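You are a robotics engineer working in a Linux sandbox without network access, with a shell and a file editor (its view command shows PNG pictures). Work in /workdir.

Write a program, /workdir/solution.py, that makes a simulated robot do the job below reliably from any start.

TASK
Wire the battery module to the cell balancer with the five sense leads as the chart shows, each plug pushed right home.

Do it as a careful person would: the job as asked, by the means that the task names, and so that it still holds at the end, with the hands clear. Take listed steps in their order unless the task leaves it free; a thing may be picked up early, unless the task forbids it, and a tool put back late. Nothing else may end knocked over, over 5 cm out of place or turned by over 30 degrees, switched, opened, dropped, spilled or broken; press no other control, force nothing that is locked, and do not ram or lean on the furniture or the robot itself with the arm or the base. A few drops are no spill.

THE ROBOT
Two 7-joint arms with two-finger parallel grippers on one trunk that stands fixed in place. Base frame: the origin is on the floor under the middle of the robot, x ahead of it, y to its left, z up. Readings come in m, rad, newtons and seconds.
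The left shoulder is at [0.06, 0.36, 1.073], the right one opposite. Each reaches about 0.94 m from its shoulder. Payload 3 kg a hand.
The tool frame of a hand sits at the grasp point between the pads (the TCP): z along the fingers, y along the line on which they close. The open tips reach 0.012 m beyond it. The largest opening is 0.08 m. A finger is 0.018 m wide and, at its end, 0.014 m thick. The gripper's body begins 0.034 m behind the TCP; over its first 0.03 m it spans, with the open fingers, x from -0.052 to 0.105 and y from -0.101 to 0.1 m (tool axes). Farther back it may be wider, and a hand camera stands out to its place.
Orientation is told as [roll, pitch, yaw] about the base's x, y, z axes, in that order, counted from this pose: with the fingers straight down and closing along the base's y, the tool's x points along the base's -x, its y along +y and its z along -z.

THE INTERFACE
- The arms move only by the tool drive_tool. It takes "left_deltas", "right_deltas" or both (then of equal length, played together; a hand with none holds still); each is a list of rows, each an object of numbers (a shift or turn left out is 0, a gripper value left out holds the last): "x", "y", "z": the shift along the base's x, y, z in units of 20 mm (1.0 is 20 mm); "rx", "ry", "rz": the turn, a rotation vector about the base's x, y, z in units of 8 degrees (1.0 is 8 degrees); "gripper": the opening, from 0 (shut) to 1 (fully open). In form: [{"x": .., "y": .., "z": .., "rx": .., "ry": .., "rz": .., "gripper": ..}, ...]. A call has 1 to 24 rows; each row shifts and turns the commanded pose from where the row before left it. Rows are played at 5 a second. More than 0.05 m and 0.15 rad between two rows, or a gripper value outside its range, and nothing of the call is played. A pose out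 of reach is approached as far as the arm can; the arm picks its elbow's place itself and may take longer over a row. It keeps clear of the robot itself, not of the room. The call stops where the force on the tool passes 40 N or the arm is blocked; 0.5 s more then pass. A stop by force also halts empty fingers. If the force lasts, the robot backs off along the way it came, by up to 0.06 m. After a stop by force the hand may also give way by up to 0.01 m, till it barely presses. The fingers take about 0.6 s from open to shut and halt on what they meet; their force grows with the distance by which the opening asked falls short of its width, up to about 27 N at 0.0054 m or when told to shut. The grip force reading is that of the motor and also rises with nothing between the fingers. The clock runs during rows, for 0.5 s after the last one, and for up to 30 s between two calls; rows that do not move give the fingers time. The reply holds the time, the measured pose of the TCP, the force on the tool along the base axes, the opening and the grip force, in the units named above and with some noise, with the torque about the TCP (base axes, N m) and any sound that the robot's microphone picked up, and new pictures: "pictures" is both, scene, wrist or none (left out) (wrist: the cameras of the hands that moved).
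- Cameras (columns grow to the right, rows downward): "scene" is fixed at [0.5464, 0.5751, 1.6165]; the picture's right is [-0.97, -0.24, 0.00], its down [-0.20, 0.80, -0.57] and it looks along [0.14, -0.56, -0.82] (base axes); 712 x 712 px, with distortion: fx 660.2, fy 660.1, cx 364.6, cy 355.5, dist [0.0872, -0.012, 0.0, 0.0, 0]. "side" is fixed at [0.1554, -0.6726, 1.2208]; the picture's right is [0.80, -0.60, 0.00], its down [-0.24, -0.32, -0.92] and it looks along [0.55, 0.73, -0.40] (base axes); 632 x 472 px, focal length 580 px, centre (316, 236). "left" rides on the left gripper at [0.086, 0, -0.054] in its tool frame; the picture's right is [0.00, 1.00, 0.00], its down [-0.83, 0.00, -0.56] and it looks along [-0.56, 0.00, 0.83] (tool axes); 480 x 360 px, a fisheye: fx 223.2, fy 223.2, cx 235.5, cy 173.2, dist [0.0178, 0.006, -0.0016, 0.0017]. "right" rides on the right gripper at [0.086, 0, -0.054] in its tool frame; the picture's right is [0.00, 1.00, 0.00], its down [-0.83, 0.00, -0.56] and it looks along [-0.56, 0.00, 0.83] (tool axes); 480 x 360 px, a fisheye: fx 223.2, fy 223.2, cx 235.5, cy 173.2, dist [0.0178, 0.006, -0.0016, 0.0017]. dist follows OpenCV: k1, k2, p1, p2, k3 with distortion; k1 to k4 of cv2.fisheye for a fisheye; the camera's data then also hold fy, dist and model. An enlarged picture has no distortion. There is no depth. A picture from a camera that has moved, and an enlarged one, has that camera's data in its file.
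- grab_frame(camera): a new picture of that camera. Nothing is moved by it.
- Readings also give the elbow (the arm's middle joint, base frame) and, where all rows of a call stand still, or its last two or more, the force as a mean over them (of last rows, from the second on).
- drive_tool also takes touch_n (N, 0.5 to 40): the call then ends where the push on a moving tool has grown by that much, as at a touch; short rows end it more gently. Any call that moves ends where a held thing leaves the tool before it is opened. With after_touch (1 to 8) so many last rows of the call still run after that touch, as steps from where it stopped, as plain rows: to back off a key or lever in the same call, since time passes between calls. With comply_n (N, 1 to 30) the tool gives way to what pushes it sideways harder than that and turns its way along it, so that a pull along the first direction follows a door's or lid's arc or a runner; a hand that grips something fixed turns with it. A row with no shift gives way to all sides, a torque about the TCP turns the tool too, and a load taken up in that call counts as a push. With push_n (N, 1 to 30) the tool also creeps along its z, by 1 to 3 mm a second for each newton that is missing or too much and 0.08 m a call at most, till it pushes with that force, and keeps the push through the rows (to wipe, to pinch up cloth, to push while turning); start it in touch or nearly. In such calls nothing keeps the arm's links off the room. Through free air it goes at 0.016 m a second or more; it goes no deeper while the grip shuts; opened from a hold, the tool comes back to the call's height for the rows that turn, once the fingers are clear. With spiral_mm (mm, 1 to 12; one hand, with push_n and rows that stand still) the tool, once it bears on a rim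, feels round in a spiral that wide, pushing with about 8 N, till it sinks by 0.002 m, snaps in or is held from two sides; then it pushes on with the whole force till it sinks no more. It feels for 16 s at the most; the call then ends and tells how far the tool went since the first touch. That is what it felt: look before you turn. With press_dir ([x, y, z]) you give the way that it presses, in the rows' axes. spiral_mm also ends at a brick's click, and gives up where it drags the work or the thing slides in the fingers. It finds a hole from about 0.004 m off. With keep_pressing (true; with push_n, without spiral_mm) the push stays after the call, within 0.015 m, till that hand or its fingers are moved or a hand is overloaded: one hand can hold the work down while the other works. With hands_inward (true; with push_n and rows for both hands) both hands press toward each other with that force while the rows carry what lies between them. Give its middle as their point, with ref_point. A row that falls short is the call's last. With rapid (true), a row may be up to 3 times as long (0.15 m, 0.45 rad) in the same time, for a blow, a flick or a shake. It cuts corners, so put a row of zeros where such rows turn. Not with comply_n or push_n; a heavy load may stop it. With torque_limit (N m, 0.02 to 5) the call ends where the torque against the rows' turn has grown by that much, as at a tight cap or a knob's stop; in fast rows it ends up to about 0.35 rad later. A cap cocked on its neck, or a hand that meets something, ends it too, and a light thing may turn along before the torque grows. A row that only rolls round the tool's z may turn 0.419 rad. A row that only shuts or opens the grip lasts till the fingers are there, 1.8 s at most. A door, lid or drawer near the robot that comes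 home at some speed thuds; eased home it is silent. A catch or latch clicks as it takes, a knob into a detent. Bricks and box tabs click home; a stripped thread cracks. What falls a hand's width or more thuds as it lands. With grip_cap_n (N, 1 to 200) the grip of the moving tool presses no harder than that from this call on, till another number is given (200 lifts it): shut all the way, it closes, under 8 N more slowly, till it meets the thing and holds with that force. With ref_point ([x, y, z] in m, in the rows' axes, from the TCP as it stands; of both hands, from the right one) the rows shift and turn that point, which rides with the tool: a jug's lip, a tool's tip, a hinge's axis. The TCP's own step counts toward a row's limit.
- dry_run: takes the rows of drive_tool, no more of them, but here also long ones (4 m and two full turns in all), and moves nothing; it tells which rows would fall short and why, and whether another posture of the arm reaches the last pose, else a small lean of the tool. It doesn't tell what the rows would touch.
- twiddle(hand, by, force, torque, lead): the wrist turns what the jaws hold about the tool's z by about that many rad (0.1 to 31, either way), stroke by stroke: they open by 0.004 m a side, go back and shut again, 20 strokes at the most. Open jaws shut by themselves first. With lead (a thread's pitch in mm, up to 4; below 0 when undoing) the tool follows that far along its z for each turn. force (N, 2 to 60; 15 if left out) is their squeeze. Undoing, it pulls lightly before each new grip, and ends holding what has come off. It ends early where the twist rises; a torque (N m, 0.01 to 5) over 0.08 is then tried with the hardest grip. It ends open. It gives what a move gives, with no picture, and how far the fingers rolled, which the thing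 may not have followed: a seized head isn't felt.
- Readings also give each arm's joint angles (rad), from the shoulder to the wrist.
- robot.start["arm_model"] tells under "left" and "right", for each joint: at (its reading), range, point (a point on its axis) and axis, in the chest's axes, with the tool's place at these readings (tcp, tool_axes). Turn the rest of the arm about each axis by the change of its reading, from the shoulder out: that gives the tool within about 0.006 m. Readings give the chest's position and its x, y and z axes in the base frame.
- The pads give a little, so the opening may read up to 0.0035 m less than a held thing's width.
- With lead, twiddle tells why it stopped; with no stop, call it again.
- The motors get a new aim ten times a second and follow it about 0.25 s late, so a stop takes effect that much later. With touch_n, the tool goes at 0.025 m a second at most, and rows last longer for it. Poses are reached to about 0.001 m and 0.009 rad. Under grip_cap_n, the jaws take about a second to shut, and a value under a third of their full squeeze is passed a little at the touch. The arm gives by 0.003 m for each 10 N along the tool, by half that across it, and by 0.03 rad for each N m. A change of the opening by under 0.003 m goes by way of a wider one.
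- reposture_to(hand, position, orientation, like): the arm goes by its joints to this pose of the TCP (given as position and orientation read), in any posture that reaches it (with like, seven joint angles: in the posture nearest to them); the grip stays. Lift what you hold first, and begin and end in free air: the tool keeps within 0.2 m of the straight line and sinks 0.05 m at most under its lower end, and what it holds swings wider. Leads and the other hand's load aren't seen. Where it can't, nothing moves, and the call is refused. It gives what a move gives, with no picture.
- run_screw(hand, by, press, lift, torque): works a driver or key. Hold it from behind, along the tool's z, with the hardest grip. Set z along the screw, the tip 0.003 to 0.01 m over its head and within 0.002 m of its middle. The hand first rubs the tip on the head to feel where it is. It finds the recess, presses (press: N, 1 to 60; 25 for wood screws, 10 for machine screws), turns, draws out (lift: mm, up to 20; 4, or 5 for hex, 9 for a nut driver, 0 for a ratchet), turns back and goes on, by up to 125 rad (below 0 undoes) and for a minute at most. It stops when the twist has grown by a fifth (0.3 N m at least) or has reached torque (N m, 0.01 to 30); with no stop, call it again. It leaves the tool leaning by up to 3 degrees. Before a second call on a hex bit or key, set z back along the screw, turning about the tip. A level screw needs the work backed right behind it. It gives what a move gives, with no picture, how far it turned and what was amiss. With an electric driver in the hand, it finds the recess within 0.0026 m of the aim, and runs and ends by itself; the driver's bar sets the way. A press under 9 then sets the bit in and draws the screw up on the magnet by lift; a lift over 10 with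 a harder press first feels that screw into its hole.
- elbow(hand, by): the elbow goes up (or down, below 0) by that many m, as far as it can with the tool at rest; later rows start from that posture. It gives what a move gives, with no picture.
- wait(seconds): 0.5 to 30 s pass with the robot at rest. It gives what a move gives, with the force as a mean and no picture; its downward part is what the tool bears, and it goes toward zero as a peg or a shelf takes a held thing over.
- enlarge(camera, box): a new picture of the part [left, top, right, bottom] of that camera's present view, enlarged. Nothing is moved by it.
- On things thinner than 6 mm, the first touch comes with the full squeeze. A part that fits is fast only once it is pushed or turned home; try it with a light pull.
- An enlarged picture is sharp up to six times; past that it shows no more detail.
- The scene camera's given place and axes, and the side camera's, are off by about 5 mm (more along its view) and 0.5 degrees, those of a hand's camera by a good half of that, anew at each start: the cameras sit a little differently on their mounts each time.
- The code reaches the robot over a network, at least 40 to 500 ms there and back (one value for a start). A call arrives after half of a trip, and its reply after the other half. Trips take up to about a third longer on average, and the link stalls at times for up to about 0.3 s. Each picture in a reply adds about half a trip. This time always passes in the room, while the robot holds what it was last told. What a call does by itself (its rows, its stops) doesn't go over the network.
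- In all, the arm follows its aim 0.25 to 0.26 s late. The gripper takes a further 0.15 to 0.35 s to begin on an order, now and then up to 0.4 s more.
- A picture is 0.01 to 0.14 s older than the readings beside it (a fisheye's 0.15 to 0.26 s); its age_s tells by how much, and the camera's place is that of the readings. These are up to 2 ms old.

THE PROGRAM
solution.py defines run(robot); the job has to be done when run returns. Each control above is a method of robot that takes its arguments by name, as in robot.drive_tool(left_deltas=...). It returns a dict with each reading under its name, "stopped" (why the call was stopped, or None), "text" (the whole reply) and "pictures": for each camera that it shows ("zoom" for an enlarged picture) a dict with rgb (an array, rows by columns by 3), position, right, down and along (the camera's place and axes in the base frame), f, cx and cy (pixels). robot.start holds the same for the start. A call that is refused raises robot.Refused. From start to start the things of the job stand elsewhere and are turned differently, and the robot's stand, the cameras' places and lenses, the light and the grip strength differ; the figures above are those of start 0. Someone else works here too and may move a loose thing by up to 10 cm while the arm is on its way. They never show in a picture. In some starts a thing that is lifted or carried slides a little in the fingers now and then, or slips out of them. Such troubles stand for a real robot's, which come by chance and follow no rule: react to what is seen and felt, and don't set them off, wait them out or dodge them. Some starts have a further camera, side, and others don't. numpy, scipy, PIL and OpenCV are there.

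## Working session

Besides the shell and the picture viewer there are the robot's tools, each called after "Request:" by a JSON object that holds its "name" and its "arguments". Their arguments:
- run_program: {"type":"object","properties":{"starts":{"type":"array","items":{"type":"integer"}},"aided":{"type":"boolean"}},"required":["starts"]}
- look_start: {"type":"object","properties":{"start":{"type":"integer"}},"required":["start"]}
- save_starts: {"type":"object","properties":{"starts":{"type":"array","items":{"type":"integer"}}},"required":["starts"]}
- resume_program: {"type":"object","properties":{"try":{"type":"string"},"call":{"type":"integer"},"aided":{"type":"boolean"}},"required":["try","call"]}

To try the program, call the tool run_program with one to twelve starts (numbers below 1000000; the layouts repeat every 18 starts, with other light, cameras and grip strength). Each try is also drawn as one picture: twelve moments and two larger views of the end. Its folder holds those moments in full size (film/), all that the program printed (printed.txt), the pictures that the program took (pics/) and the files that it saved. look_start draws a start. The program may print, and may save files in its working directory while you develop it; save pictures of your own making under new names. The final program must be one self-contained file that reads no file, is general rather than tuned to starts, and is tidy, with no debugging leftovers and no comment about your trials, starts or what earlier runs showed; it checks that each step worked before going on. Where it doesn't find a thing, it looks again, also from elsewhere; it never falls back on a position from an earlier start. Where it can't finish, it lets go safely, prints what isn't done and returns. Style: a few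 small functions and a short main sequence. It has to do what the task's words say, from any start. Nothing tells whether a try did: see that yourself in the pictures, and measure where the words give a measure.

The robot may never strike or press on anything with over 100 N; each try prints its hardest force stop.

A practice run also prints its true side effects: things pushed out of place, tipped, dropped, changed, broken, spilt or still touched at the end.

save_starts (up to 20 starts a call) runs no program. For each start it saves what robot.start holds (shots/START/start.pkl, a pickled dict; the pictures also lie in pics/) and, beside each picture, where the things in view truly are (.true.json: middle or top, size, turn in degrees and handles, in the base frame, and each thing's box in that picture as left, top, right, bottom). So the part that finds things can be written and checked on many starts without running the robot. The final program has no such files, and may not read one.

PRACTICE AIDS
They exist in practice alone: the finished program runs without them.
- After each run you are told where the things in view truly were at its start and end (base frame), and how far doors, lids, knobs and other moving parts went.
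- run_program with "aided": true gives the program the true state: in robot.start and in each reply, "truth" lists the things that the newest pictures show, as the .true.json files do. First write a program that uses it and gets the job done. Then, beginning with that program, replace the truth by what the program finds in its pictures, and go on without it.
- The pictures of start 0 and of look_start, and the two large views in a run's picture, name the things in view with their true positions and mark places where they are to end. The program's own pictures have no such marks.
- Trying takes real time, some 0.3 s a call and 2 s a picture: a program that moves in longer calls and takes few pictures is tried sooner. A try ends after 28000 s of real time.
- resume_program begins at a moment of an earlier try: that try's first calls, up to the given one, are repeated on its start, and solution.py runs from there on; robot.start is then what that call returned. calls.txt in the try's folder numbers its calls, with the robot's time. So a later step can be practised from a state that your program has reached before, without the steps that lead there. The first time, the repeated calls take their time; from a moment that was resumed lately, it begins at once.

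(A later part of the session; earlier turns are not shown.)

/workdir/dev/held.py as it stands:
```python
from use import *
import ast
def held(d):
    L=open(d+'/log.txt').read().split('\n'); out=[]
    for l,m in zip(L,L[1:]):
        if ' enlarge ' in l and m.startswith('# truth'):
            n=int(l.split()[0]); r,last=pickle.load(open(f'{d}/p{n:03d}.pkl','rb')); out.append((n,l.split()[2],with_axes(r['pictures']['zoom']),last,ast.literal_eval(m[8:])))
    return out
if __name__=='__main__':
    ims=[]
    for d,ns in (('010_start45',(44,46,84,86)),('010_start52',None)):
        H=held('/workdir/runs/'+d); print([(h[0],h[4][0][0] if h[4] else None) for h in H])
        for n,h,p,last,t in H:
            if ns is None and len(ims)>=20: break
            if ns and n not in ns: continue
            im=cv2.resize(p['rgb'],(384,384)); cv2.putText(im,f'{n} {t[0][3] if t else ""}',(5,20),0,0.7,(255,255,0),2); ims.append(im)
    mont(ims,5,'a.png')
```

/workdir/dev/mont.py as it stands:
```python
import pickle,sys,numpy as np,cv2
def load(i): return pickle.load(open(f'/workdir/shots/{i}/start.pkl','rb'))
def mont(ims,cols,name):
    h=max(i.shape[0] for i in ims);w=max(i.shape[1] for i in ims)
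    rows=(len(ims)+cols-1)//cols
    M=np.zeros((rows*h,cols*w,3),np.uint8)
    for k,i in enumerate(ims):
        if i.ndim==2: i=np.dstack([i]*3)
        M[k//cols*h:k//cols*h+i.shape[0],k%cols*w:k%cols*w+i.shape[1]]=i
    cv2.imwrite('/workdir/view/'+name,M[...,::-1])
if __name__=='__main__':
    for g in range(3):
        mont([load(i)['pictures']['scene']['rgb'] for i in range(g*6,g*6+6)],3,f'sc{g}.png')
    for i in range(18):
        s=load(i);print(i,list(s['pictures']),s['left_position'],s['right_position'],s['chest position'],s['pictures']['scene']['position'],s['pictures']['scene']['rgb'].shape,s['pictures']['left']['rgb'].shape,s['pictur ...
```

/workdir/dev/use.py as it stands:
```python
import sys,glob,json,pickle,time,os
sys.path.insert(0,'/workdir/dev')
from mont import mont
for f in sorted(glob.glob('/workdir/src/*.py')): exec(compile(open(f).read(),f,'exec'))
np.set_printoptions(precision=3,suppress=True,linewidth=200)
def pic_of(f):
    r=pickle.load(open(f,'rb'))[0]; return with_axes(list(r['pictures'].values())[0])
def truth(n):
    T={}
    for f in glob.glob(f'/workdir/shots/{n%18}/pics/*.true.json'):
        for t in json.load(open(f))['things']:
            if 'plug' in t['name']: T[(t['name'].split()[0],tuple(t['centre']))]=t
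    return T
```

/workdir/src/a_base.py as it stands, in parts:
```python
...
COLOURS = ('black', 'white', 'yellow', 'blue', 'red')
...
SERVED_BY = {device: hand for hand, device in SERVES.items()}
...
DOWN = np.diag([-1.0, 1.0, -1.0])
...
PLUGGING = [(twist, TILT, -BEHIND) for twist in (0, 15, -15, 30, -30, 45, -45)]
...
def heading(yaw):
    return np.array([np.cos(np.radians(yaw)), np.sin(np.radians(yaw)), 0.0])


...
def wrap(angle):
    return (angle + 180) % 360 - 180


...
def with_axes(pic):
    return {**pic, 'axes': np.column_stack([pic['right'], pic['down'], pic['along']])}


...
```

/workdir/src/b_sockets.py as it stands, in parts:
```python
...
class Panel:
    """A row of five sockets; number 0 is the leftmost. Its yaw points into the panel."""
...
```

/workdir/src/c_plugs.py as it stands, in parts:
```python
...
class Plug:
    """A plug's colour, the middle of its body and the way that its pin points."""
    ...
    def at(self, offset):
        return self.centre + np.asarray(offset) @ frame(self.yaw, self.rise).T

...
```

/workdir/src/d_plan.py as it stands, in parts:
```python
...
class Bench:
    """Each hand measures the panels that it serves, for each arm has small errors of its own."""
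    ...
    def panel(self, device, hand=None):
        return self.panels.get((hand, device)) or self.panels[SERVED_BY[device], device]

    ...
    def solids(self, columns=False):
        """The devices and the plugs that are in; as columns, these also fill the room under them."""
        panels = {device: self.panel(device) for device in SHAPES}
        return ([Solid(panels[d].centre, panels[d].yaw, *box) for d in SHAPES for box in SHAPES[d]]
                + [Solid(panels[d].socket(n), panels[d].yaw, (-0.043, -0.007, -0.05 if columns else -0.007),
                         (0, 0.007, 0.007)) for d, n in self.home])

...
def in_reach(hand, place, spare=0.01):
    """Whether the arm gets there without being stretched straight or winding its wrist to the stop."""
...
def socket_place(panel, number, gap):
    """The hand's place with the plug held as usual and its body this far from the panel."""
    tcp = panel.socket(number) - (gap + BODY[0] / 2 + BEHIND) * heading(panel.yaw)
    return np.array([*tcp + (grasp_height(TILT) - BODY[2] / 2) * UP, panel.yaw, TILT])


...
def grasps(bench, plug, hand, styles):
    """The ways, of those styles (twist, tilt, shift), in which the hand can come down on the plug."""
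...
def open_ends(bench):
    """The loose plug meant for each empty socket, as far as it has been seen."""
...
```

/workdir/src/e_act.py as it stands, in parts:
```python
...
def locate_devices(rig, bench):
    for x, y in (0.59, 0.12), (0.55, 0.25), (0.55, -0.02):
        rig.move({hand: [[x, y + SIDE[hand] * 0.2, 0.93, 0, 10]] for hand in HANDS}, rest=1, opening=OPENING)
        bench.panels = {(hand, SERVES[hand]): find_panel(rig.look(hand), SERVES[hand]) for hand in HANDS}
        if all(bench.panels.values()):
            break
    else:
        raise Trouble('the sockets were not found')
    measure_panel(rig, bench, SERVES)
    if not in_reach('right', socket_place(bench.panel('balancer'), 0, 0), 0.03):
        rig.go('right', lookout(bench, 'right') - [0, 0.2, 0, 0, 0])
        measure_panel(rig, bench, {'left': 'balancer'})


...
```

View /workdir/view/a.png

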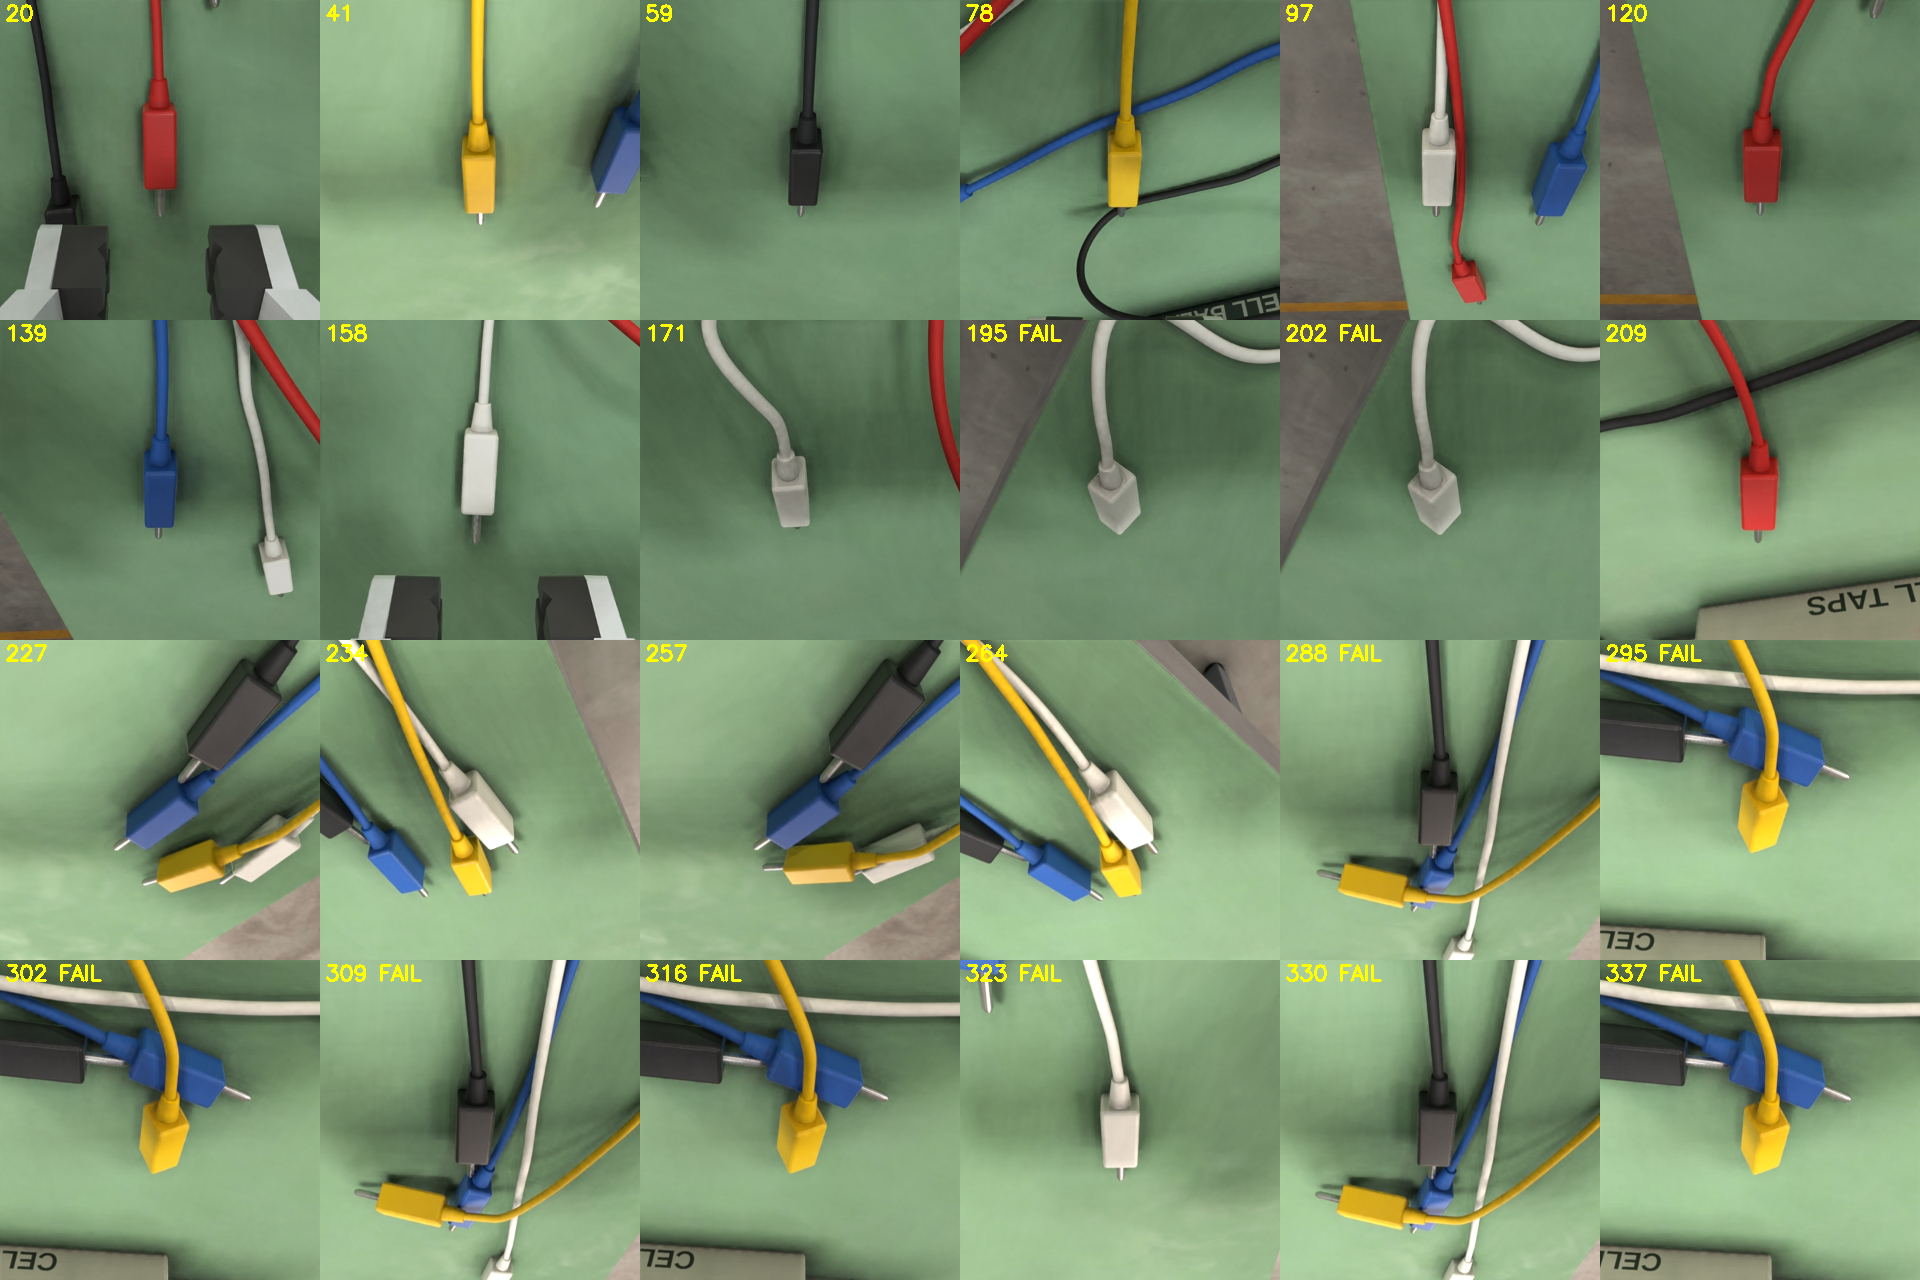

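```bash
cd /workdir/dev && cat > t8.py <<'E'
from use import *
import matplotlib
E
python3 -c "import matplotlib" ; cat > t8.py <<'E'
from use import *
NOTE=print
YM=pickle.load(open('ym.pkl','rb'))
ims=[]
BGR={'black':(0,0,0),'white':(255,255,255),'yellow':(240,200,0),'blue':(30,60,220),'red':(220,20,20)}
for n in range(18):
    ym=YM[n]; b=Bench(chart=list(COLOURS))
    b.panels={('left','module'):Panel(np.array([.773,ym,.79]),0),('right','balancer'):Panel(np.array([.773,ym-.3,.79]),0)}
    if not in_reach('right', socket_place(b.panel('balancer'), 0, 0), 0.03): b.panels['left','balancer']=b.panel('balancer')
    for (c,p),t in truth(n).items():
        L=p[1]>ym-0.1; yaw=wrap(t['yaw']-90) if L else wrap(t['yaw']+90)
        b.loose.append(Plug(c,np.array(p)-0.002*heading(yaw),yaw))
    e=open_ends(b)
    im=np.full((220,640,3),(110,150,110),np.uint8)
    px=lambda p:(int(320-(p[1]-(ym-.15))*680),int(45+(0.773-p[0])*680))
    for s in b.solids():
        cv2.rectangle(im,px(s.origin+s.low),px(s.origin+s.high),(90,90,90),-1)
    for k,c in enumerate(COLOURS):
        if ('module',k) in e and ('balancer',k) in e: cv2.line(im,px(e['module',k].centre),px(e['balancer',k].centre),BGR[c],1)
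    for s,p in e.items():
        cv2.line(im,px(p.at([-.015,0,0])),px(p.at([.015,0,0])),BGR[p.colour],6)
        if not next(grasps(b,p,SERVED_BY[s[0]],PLUGGING[:5]),None) and not next(grasps(b,p,'left',PLUGGING[:5]),None): cv2.circle(im,px(p.centre),16,(255,0,255),1)
    cv2.putText(im,f'{n} ym={ym:.3f}',(5,20),0,0.6,(255,255,0),2); im[-2:]=0; im[:,-2:]=0; ims.append(im)
mont(ims,3,'a.png')
E
python3 t8.py
```

```text
Traceback (most recent call last):
  File "<string>", line 1, in <module>
    import matplotlib
ModuleNotFoundError: No module named 'matplotlib'
```

View /workdir/view/a.png

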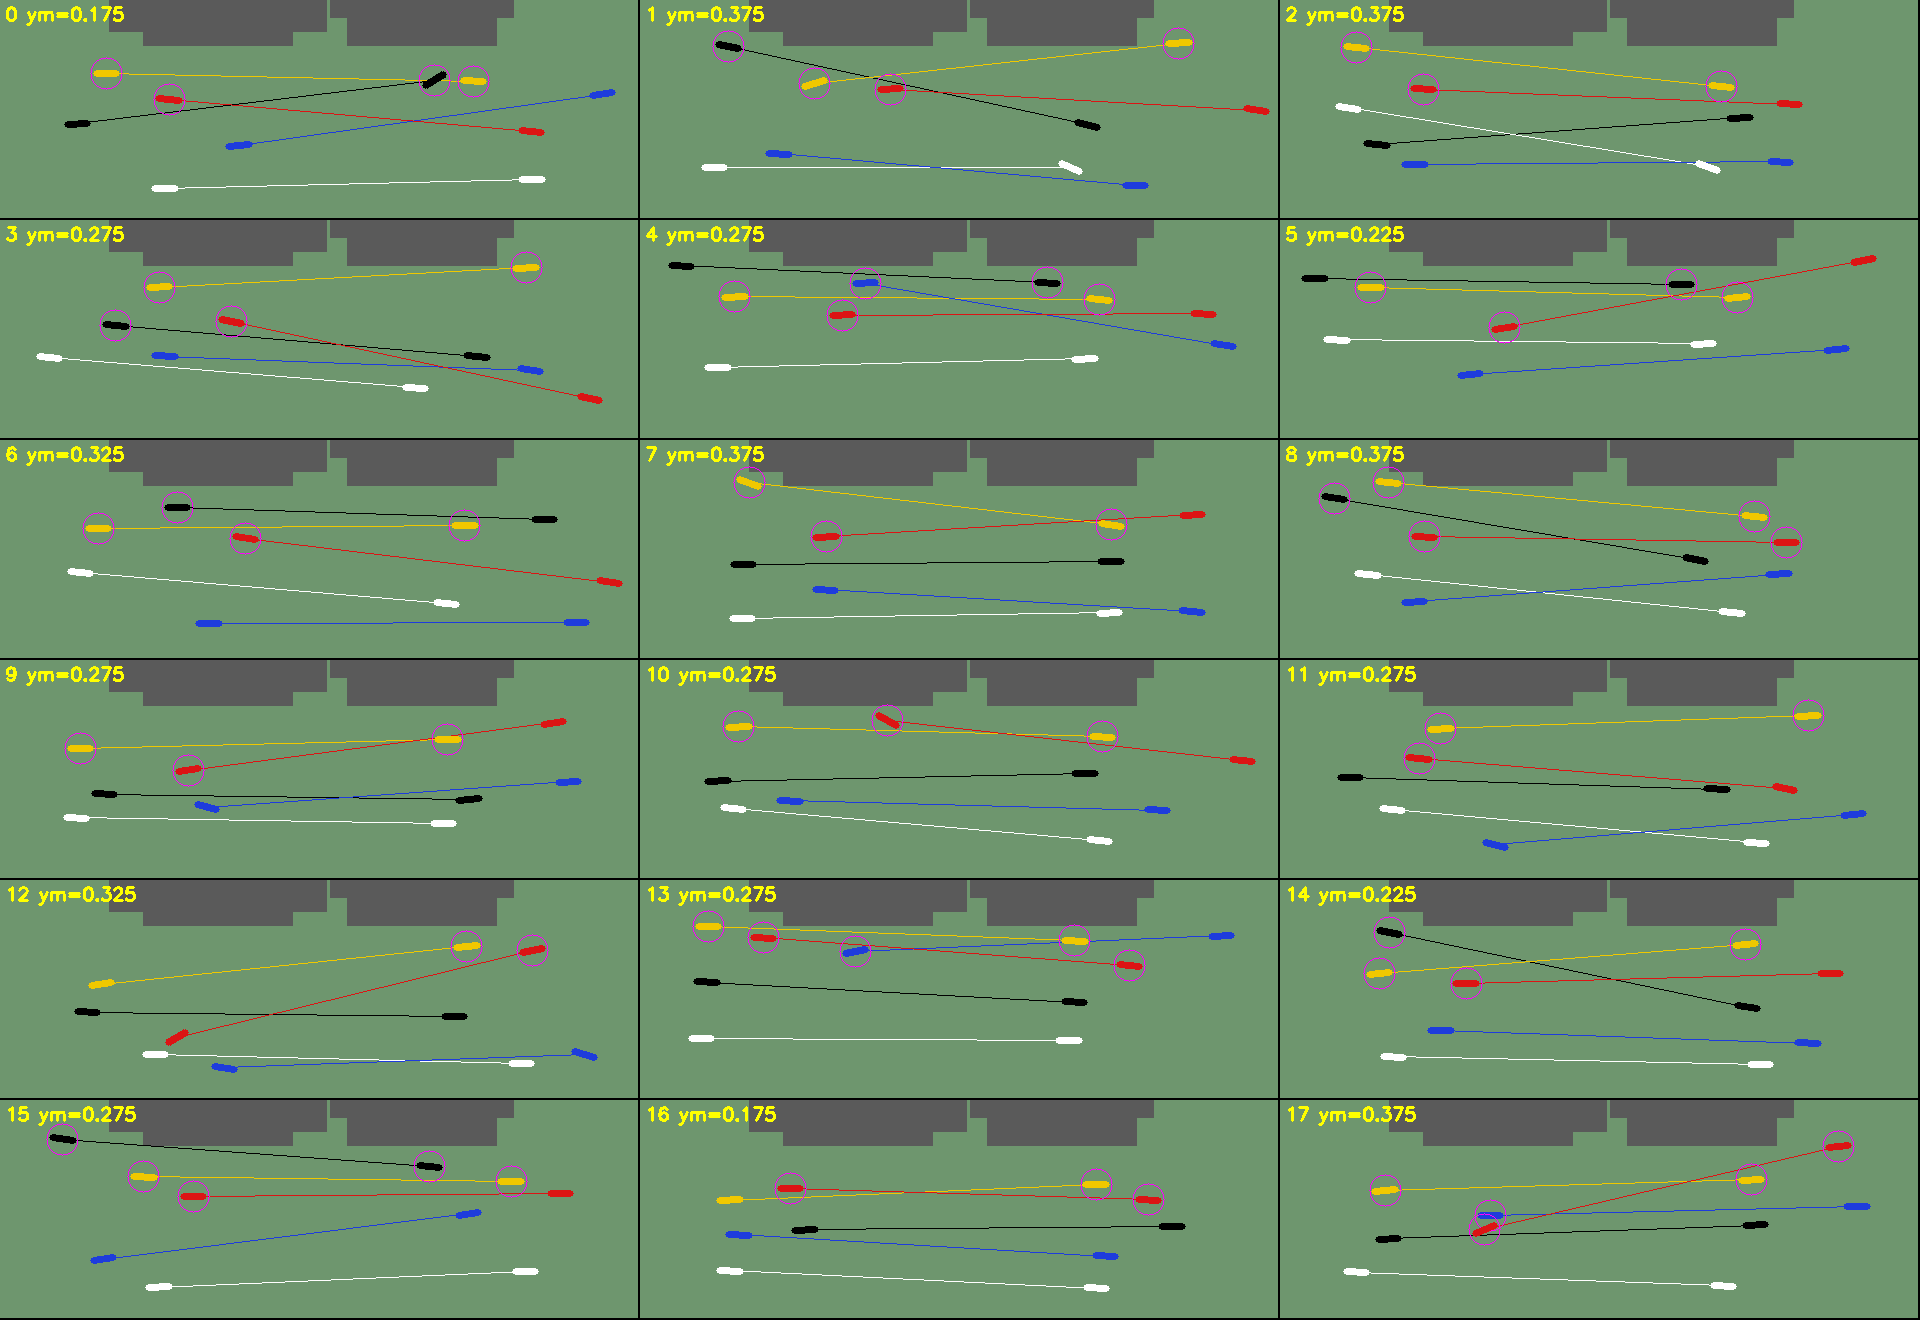

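```bash
cd /workdir/dev && cat > t9.py <<'E'
from held import *
ims=[]
for d in ('010_start45','010_start52'):
    H=held('/workdir/runs/'+d)
    for n,h,p,last,t in H:
        im=cv2.resize(p['rgb'],(240,240)); cv2.putText(im,f'{n} {t[0][3] if t else ""} {last[h+"_gripper_width"]*1e3:.1f}',(5,20),0,0.6,(255,255,0),2); ims.append(im)
print(len(ims),p['rgb'].shape,p['f']); mont(ims[:40],8,'a.png')
E
python3 t9.py
```

```text
43 (480, 480, 3) 636.2
```

View /workdir/view/a.png

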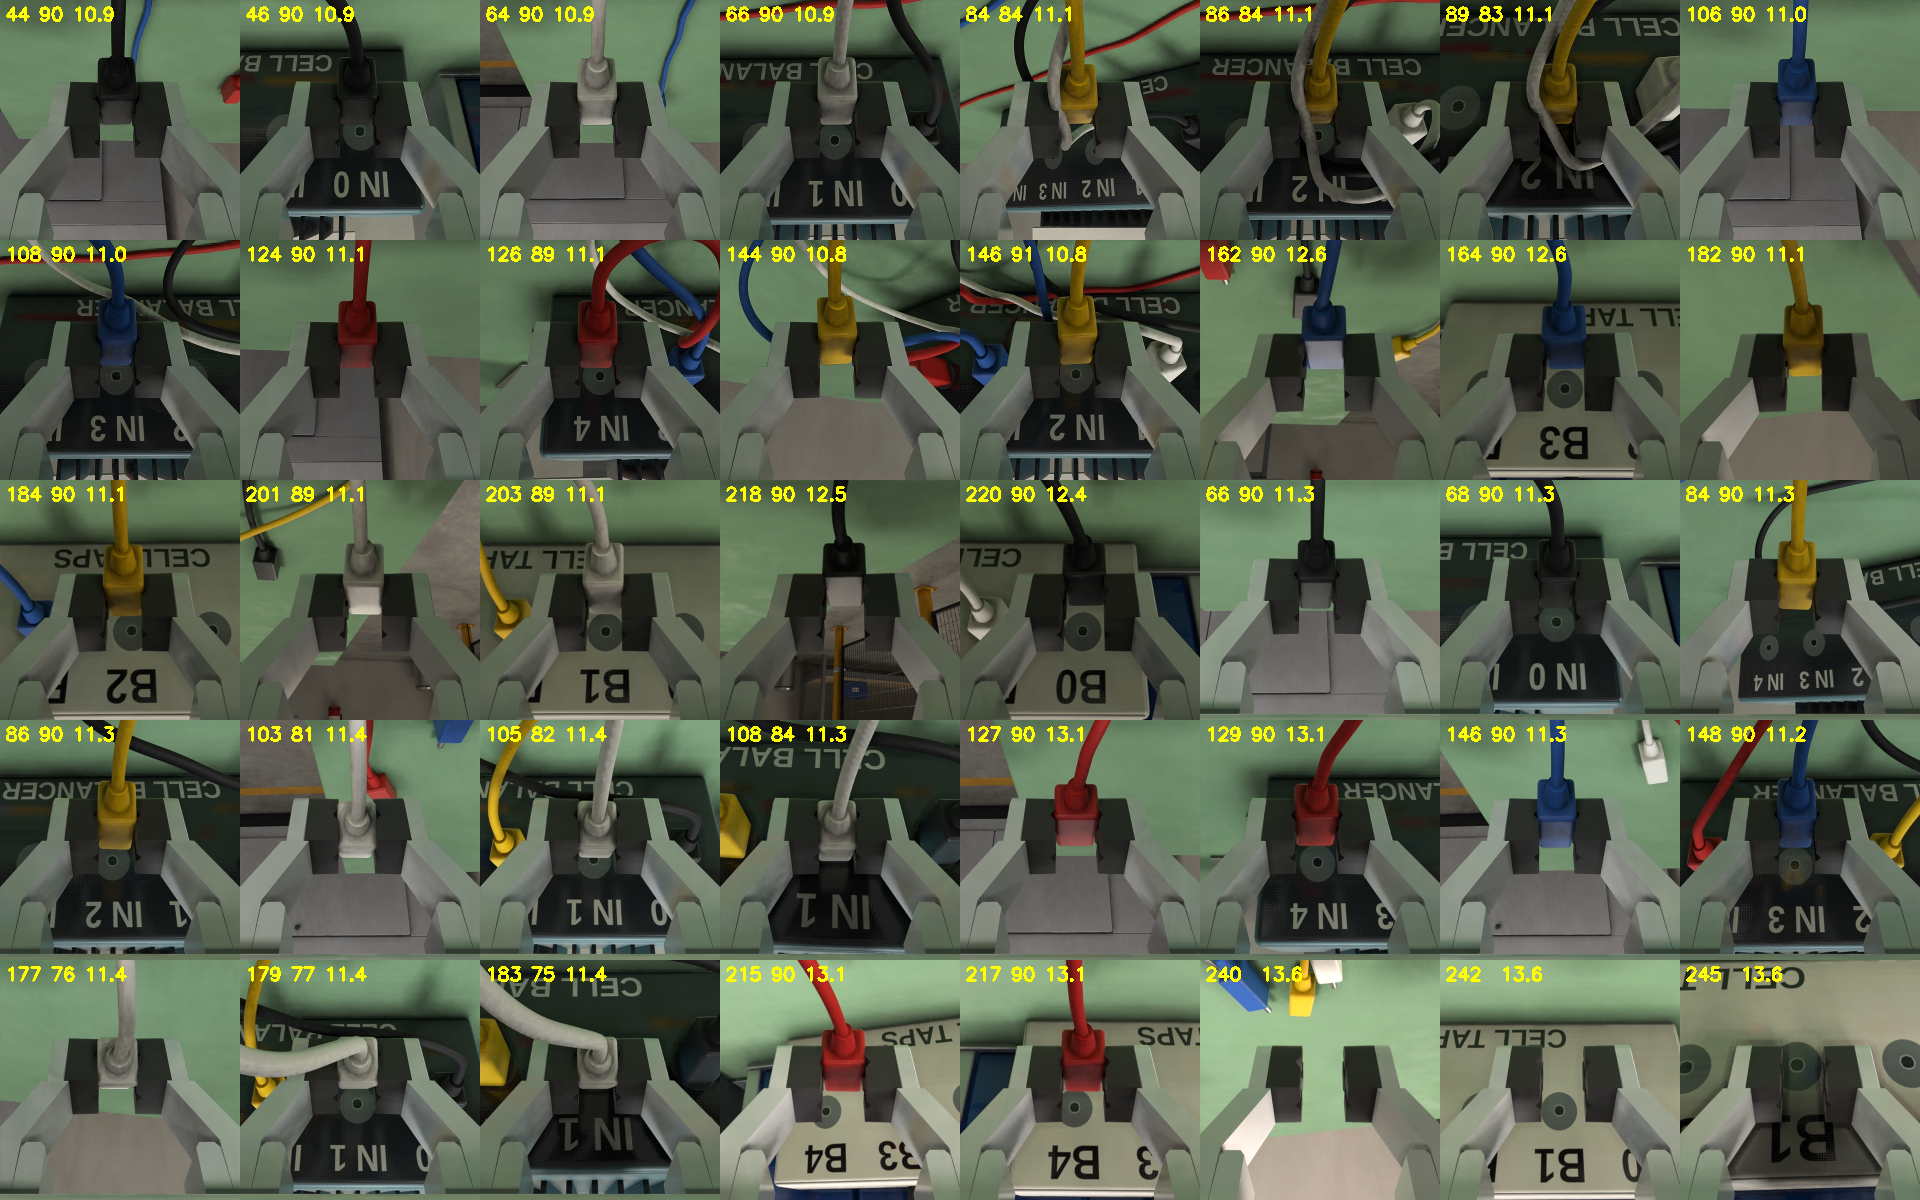

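```bash
cd /workdir && awk '$1>=233 && $1<=250' runs/010_start52/log.txt | cut -c1-330; python3 - <<'E'
import pickle
for n in (215,240,242):
    r,l=pickle.load(open(f'/workdir/runs/010_start52/p{n:03d}.pkl','rb')); print(n,l['left_gripper_force'],l['left_gripper_width'])
print(l['text'])
E
grep -h -o 'heard.*' runs/010_*/log.txt | sed 's/[0-9.]\+/N/g' | sort | uniq -c; grep -h -o 'stopped.*' runs/010_*/log.txt | sort | uniq -c
```

```text
233 458.3 drive l 11 [0.5814, 0.2566, 0.8272] [0.1, -17.9, 59.1] F [-0.2, -0.7, -0.3] w 0.0379 q [1.3, 0.7, -0.9, 2.3, 0.6, 0.4, 1.0]
234 enlarge left [156, 60, 317, 221]
235 460.5 drive l 2 [0.5813, 0.2566, 0.7761] [0.1, -18.0, 60.0] F [0.4, -0.1, -0.2] w 0.0379 q [1.2, 0.8, -0.8, 2.3, 0.6, 0.3, 1.0]
236 461.6 drive l 1 [0.5828, 0.2584, 0.7761] [-0.5, -18.0, 60.7] F [-0.5, -0.1, -0.9] w 0.0379 q [1.2, 0.8, -0.8, 2.3, 0.6, 0.3, 1.0]
237 463.3 drive l 1 [0.5828, 0.2585, 0.7584] [0.1, -17.9, 60.0] F [-0.2, -0.1, 0.3] w 0.0379 q [1.1, 0.8, -0.8, 2.2, 0.7, 0.3, 0.9]
238 464.9 drive l 1 [0.5825, 0.2583, 0.7589] [0.1, -17.9, 60.0] F [-0.7, 0.0, 1.9] w 0.0111 q [1.1, 0.8, -0.8, 2.2, 0.7, 0.3, 0.9] stops so far: 1, the hardest at 40 N stopped in row 1 (left hand): the force on the tool passed its limit at 40 N (the readings are from after the stop); the commanded pose is now the measured one
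239 466.3 drive l 2 [0.5823, 0.2586, 0.8082] [-0.1, -17.9, 60.6] F [0.2, -0.8, 0.1] w 0.0136 q [1.2, 0.7, -0.9, 2.3, 0.6, 0.4, 1.0] stops so far: 1, the hardest at 40 N
240 enlarge left [166, 170, 308, 312]
241 470.6 drive l 14 [0.7028, 0.2157, 0.8006] [0.3, -18.0, 0.1] F [0.5, 0.4, -0.9] w 0.0136 q [0.6, 0.7, -0.4, 2.0, 0.5, 0.2, -0.1] stops so far: 1, the hardest at 40 N
242 enlarge left [166, 170, 308, 312]
243 472.4 drive l 1 [0.7329, 0.2157, 0.8006] [-0.2, -17.8, 0.7] F [-0.2, 0.1, 0.4] w 0.0136 q [0.6, 0.8, -0.4, 1.8, 0.5, 0.3, -0.1] stops so far: 1, the hardest at 40 N
244 485.6 drive l 2 [0.7605, 0.2162, 0.8019] [1.5, -18.0, -0.3] F [0.4, 0.1, 0.1] w 0.0136 q [0.6, 0.8, -0.4, 1.7, 0.4, 0.4, -0.0] the left tool went since the first touch: [-0.0001, -0.0001, 0.0011] stops so far: 2, the hardest at 40 N stopped in row 2 (left hand): the force on the tool passed its limit at 40 N (the readings ar
245 enlarge left [166, 170, 308, 312]
246 487.5 drive l 2 [0.7027, 0.2143, 0.8014] [0.1, -18.4, 0.7] F [-0.3, 0.5, -1.5] w 0.0136 q [0.6, 0.7, -0.3, 2.0, 0.5, 0.2, -0.1] stops so far: 2, the hardest at 40 N
247 491.3 drive l 13 [0.6426, 0.3307, 0.7862] [0.1, -17.9, 54.8] F [0.7, -0.5, -0.4] w 0.0136 q [0.9, 0.8, -0.7, 2.1, 0.6, 0.3, 0.7] stops so far: 2, the hardest at 40 N
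248 493.4 drive l 1 [0.6407, 0.3323, 0.7604] [0.0, -17.9, 54.7] F [0.5, -0.3, 0.5] w 0.0136 q [0.8, 0.8, -0.7, 2.1, 0.6, 0.3, 0.7] stops so far: 2, the hardest at 40 N
249 494.7 drive l 1 [0.6408, 0.3328, 0.7606] [0.0, -17.8, 55.1] F [-0.5, 0.1, 0.5] w 0.0216 q [0.8, 0.8, -0.7, 2.1, 0.6, 0.3, 0.7] stops so far: 2, the hardest at 40 N
250 496.0 drive l 2 [0.6408, 0.3329, 0.8099] [0.0, -17.8, 55.0] F [0.9, 0.6, -1.1] w 0.0216 q [0.9, 0.7, -0.8, 2.2, 0.6, 0.4, 0.8] stops so far: 2, the hardest at 40 N
215 27.9 0.0131
240 0.2 0.0136
242 0.1 0.0136
time_s: 470.6
left_position: [0.7028, 0.2157, 0.8006]
left_orientation: [0.005, -0.314, 0.002]
left_contact_force: [0.5, 0.4, -0.9]
left_moment: [0.03, 0.0, -0.02]
left_gripper_width: 0.0136
left_gripper_force: 0.1
left_joint angles: [0.625, 0.716, -0.36, 1.963, 0.513, 0.23, -0.099]
left_elbow: [0.2936, 0.2282, 1.2603]
right_position: [0.5934, -0.2261, 0.927]
right_orientation: [0.0, -0.177, 0.003]
right_contact_force: [-1.0, 0.9, 0.4]
right_moment: [-0.02, -0.02, 0.05]
right_gripper_width: 0.0225
right_gripper_force: 0.0
right_joint angles: [0.517, 0.161, -0.264, 2.339, -0.005, 0.476, 0.262]
right_elbow: [0.1862, -0.3154, 1.3705]
left joints allow a turn about the tool's z of: [4.712, -2.618]
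chest position: [0.0, 0.0001, 1.0729]
chest axes: [[1.0, 0.0, 0.0], [0.0, 1.0, 0.0], [0.0, 0.0, 1.0]]
stops so far: 1, the hardest at 40 N
      1 heard: snap stopped in row N (left hand): it sank and bears again, or is held from two sides; the commanded pose is now the measured one
      6 heard: snap stopped in row N (right hand): it sank and bears again, or is held from two sides; the commanded pose is now the measured one
      4 heard: snap stops so far: N, the hardest at N N stopped in row N (left hand): it sank and bears again, or is held from two sides; the commanded pose is now the measured one
      3 heard: snap stops so far: N, the hardest at N N stopped in row N (right hand): it sank and bears again, or is held from two sides; the commanded pose is now the measured one
      1 heard: thud stops so far: N, the hardest at N N
      1 stopped in row 1 (left hand): the force on the tool passed its limit at 40 N (the readings are from after the stop); the commanded pose is now the measured one
      1 stopped in row 1 (right hand): the force on the tool changed by as much as was asked; the commanded pose now lies on the row's line, as far along as the tool got
      1 stopped in row 13 (right hand): the force on the tool passed its limit at 45 N (the readings are from after the stop); the commanded pose is now the measured one
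      1 stopped in row 13 (right hand): the force on the tool passed its limit at 45 N (the readings are from after the stop); the commanded pose is now the measured one)
      6 stopped in row 2 (left hand): it sank and bears again, or is held from two sides; the commanded pose is now the measured one
      1 stopped in row 2 (left hand): the force on the tool passed its limit at 40 N (the readings are from after the stop); the commanded pose is now the measured one
     11 stopped in row 2 (right hand): it sank and bears again, or is held from two sides; the commanded pose is now the measured one
```

```bash
cd /workdir/dev && cat > t10.py <<'E'
from use import *
d='/workdir/runs/010_start52'
L=open(d+'/log.txt').read().split('\n')
for l,m in zip(L,L[1:]):
    if m.startswith('# close'):
        n=int(l.split()[0]); h=l.split()[2]; r,last=pickle.load(open(f'{d}/p{n:03d}.pkl','rb')); p=with_axes(r['pictures']['zoom'])
        R=Rotation.from_euler('xyz',last[h+'_orientation']).as_matrix()@DOWN
        print(n,h,(p['position']-last[h+'_position'])@R*1e3,p.get('age_s'),p['rgb'].shape,round(p['f']))
print(r.keys(), r['text'])
E
python3 t10.py | head -30; awk '$1>=74 && $1<=94' ../runs/010_start52/log.txt | cut -c1-120; head -40 ../runs/010_start52/calls.txt
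```

```text
20 right [ 85.15   -0.06  -54.253] 0.198 (480, 480, 3) 710
41 left [ 86.181  -0.034 -54.699] 0.228 (480, 480, 3) 583
59 right [ 85.254  -0.306 -54.285] 0.198 (480, 480, 3) 579
78 right [ 85.794  -1.564 -53.936] 0.202 (480, 480, 3) 574
97 right [ 84.907  -0.136 -54.058] 0.217 (480, 480, 3) 576
120 right [ 85.047  -0.435 -53.7  ] 0.213 (480, 480, 3) 585
139 right [ 85.062  -0.488 -54.016] 0.185 (480, 480, 3) 579
158 right [ 85.528  -0.978 -54.725] 0.216 (480, 480, 3) 693
171 right [ 85.415  -0.768 -53.91 ] 0.186 (480, 480, 3) 578
195 right [ 85.195  -1.198 -54.064] 0.189 (480, 480, 3) 570
202 right [ 85.403  -1.366 -54.134] 0.195 (480, 480, 3) 574
209 left [ 86.38    0.105 -54.653] 0.238 (480, 480, 3) 586
227 left [ 85.776   0.033 -54.568] 0.258 (480, 480, 3) 571
234 left [ 85.721   0.458 -54.861] 0.256 (480, 480, 3) 583
257 left [ 85.694  -0.305 -54.328] 0.242 (480, 480, 3) 581
264 left [ 85.774   0.309 -54.785] 0.243 (480, 480, 3) 583
288 left [ 85.684   0.143 -54.853] 0.235 (480, 480, 3) 582
295 left [ 86.025   0.493 -54.648] 0.233 (480, 480, 3) 587
302 left [ 86.089  -0.186 -54.765] 0.256 (480, 480, 3) 586
309 left [ 85.629   0.099 -54.938] 0.236 (480, 480, 3) 581
316 left [ 85.976   0.66  -54.422] 0.251 (480, 480, 3) 584
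323 left [ 85.552   0.19  -54.699] 0.233 (480, 480, 3) 592
330 left [ 85.521   0.193 -54.598] 0.24 (480, 480, 3) 586
337 left [ 86.015  -0.182 -54.957] 0.241 (480, 480, 3) 583
dict_keys(['stopped', 'text', '2.61 times; it has an f, cx and cy of its own', 'truth', 'pictures']) 2.61 times; it has an f, cx and cy of its own
74 141.8 drive r 10 [0.5927, -0.2263, 0.9298] [0.1, -10.1, 0.1] F [0.8, -0.2, 0.1] w 0.0221 q [0.2, 0.1, 0.0, 2.3, -0.1,
75 grab_frame left None
76 grab_frame right None
77 148.2 drive r 7 [0.6269, -0.1005, 0.824] [-0.1, -17.9, -29.8] F [0.8, 0.3, 0.2] w 0.0221 q [0.6, 0.6, -0.2, 2.0, -0.4
78 enlarge right [158, 63, 322, 227]
79 150.5 drive r 2 [0.6265, -0.1007, 0.7756] [0.0, -17.9, -30.4] F [0.5, -0.4, 1.0] w 0.0221 q [0.6, 0.7, -0.2, 2.0, -0.
80 151.7 drive r 1 [0.6272, -0.0998, 0.7747] [-0.1, -17.9, -30.3] F [-0.6, -0.2, -0.2] w 0.0221 q [0.6, 0.7, -0.2, 2.0, 
81 153.4 drive r 1 [0.6269, -0.0998, 0.7575] [-0.1, -17.9, -30.3] F [-0.5, 0.5, 2.3] w 0.022 q [0.7, 0.7, -0.2, 2.0, -0.
82 155.1 drive r 1 [0.6268, -0.1002, 0.7574] [-0.3, -17.9, -30.7] F [-0.9, -1.8, 3.0] w 0.0113 q [0.7, 0.7, -0.2, 2.0, -
83 156.4 drive r 2 [0.6261, -0.0999, 0.8057] [0.3, -18.1, -30.4] F [0.0, 0.0, -0.7] w 0.0113 q [0.7, 0.6, -0.2, 2.0, -0.
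84 enlarge right [173, 174, 315, 316]
85 160.1 drive r 10 [0.7021, -0.1249, 0.8006] [0.3, -18.2, -0.3] F [0.2, -0.3, 0.3] w 0.0113 q [0.3, 0.7, 0.0, 1.9, -0.4
86 enlarge right [173, 174, 315, 316]
87 161.8 drive r 1 [0.7333, -0.1266, 0.8003] [-0.1, -18.1, -0.2] F [-0.1, 1.0, -0.4] w 0.0113 q [0.3, 0.8, 0.0, 1.7, -0.
88 163.0 drive r 1 [0.7319, -0.1279, 0.7999] [-0.1, -17.6, -0.2] F [-1.0, -0.3, -0.8] w 0.0113 q [0.3, 0.8, 0.0, 1.7, -0
89 164.1 drive r 1 [0.7324, -0.1264, 0.7999] [-0.2, -18.1, -0.2] F [0.3, -0.1, -0.2] w 0.0113 q [0.3, 0.8, 0.0, 1.7, -0.
90 170.2 drive r 2 [0.7517, -0.1252, 0.8004] [-0.2, -17.3, -0.5] F [-2.1, -0.9, 0.4] w 0.0113 q [0.3, 0.8, 0.0, 1.6, -0.
91 171.8 drive r 1 [0.7517, -0.1251, 0.8004] [-0.2, -17.3, -0.5] F [0.0, -1.0, -0.1] w 0.0224 q [0.3, 0.8, 0.0, 1.6, -0.
92 173.2 drive r 2 [0.7523, -0.1266, 0.8497] [-0.2, -17.2, -0.5] F [0.4, -0.9, -0.9] w 0.0224 q [0.3, 0.7, 0.1, 1.7, -0.
93 175.9 drive r 9 [0.5917, -0.2249, 0.9291] [0.1, -9.9, -0.1] F [-0.1, -0.1, -0.1] w 0.0224 q [0.1, 0.2, 0.1, 2.3, -0.1
94 grab_frame left None
1 2.2 s drive_tool
2 2.6 s grab_frame
3 3.6 s grab_frame
4 6.5 s drive_tool
5 6.9 s enlarge
6 7.5 s enlarge
7 10.7 s drive_tool
8 11.1 s enlarge
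9 11.7 s enlarge
10 14.1 s drive_tool
11 14.5 s enlarge
12 15.2 s enlarge
13 19.1 s drive_tool
14 19.6 s enlarge
15 22.2 s drive_tool
16 24.4 s drive_tool
17 24.8 s grab_frame
18 25.5 s grab_frame
19 33.0 s drive_tool
20 33.4 s enlarge
21 35.2 s drive_tool
22 36.4 s drive_tool
23 37.5 s drive_tool
24 38.7 s drive_tool
25 40.4 s drive_tool
26 41.9 s drive_tool
27 43.4 s drive_tool
28 45.4 s drive_tool
29 49.6 s drive_tool
30 51.3 s drive_tool
31 51.8 s grab_frame
32 56.1 s drive_tool
33 58.2 s drive_tool
34 59.8 s drive_tool
35 61.1 s drive_tool
36 63.5 s drive_tool
37 66.8 s drive_tool
38 67.3 s grab_frame
39 67.9 s grab_frame
40 74.8 s drive_tool
```

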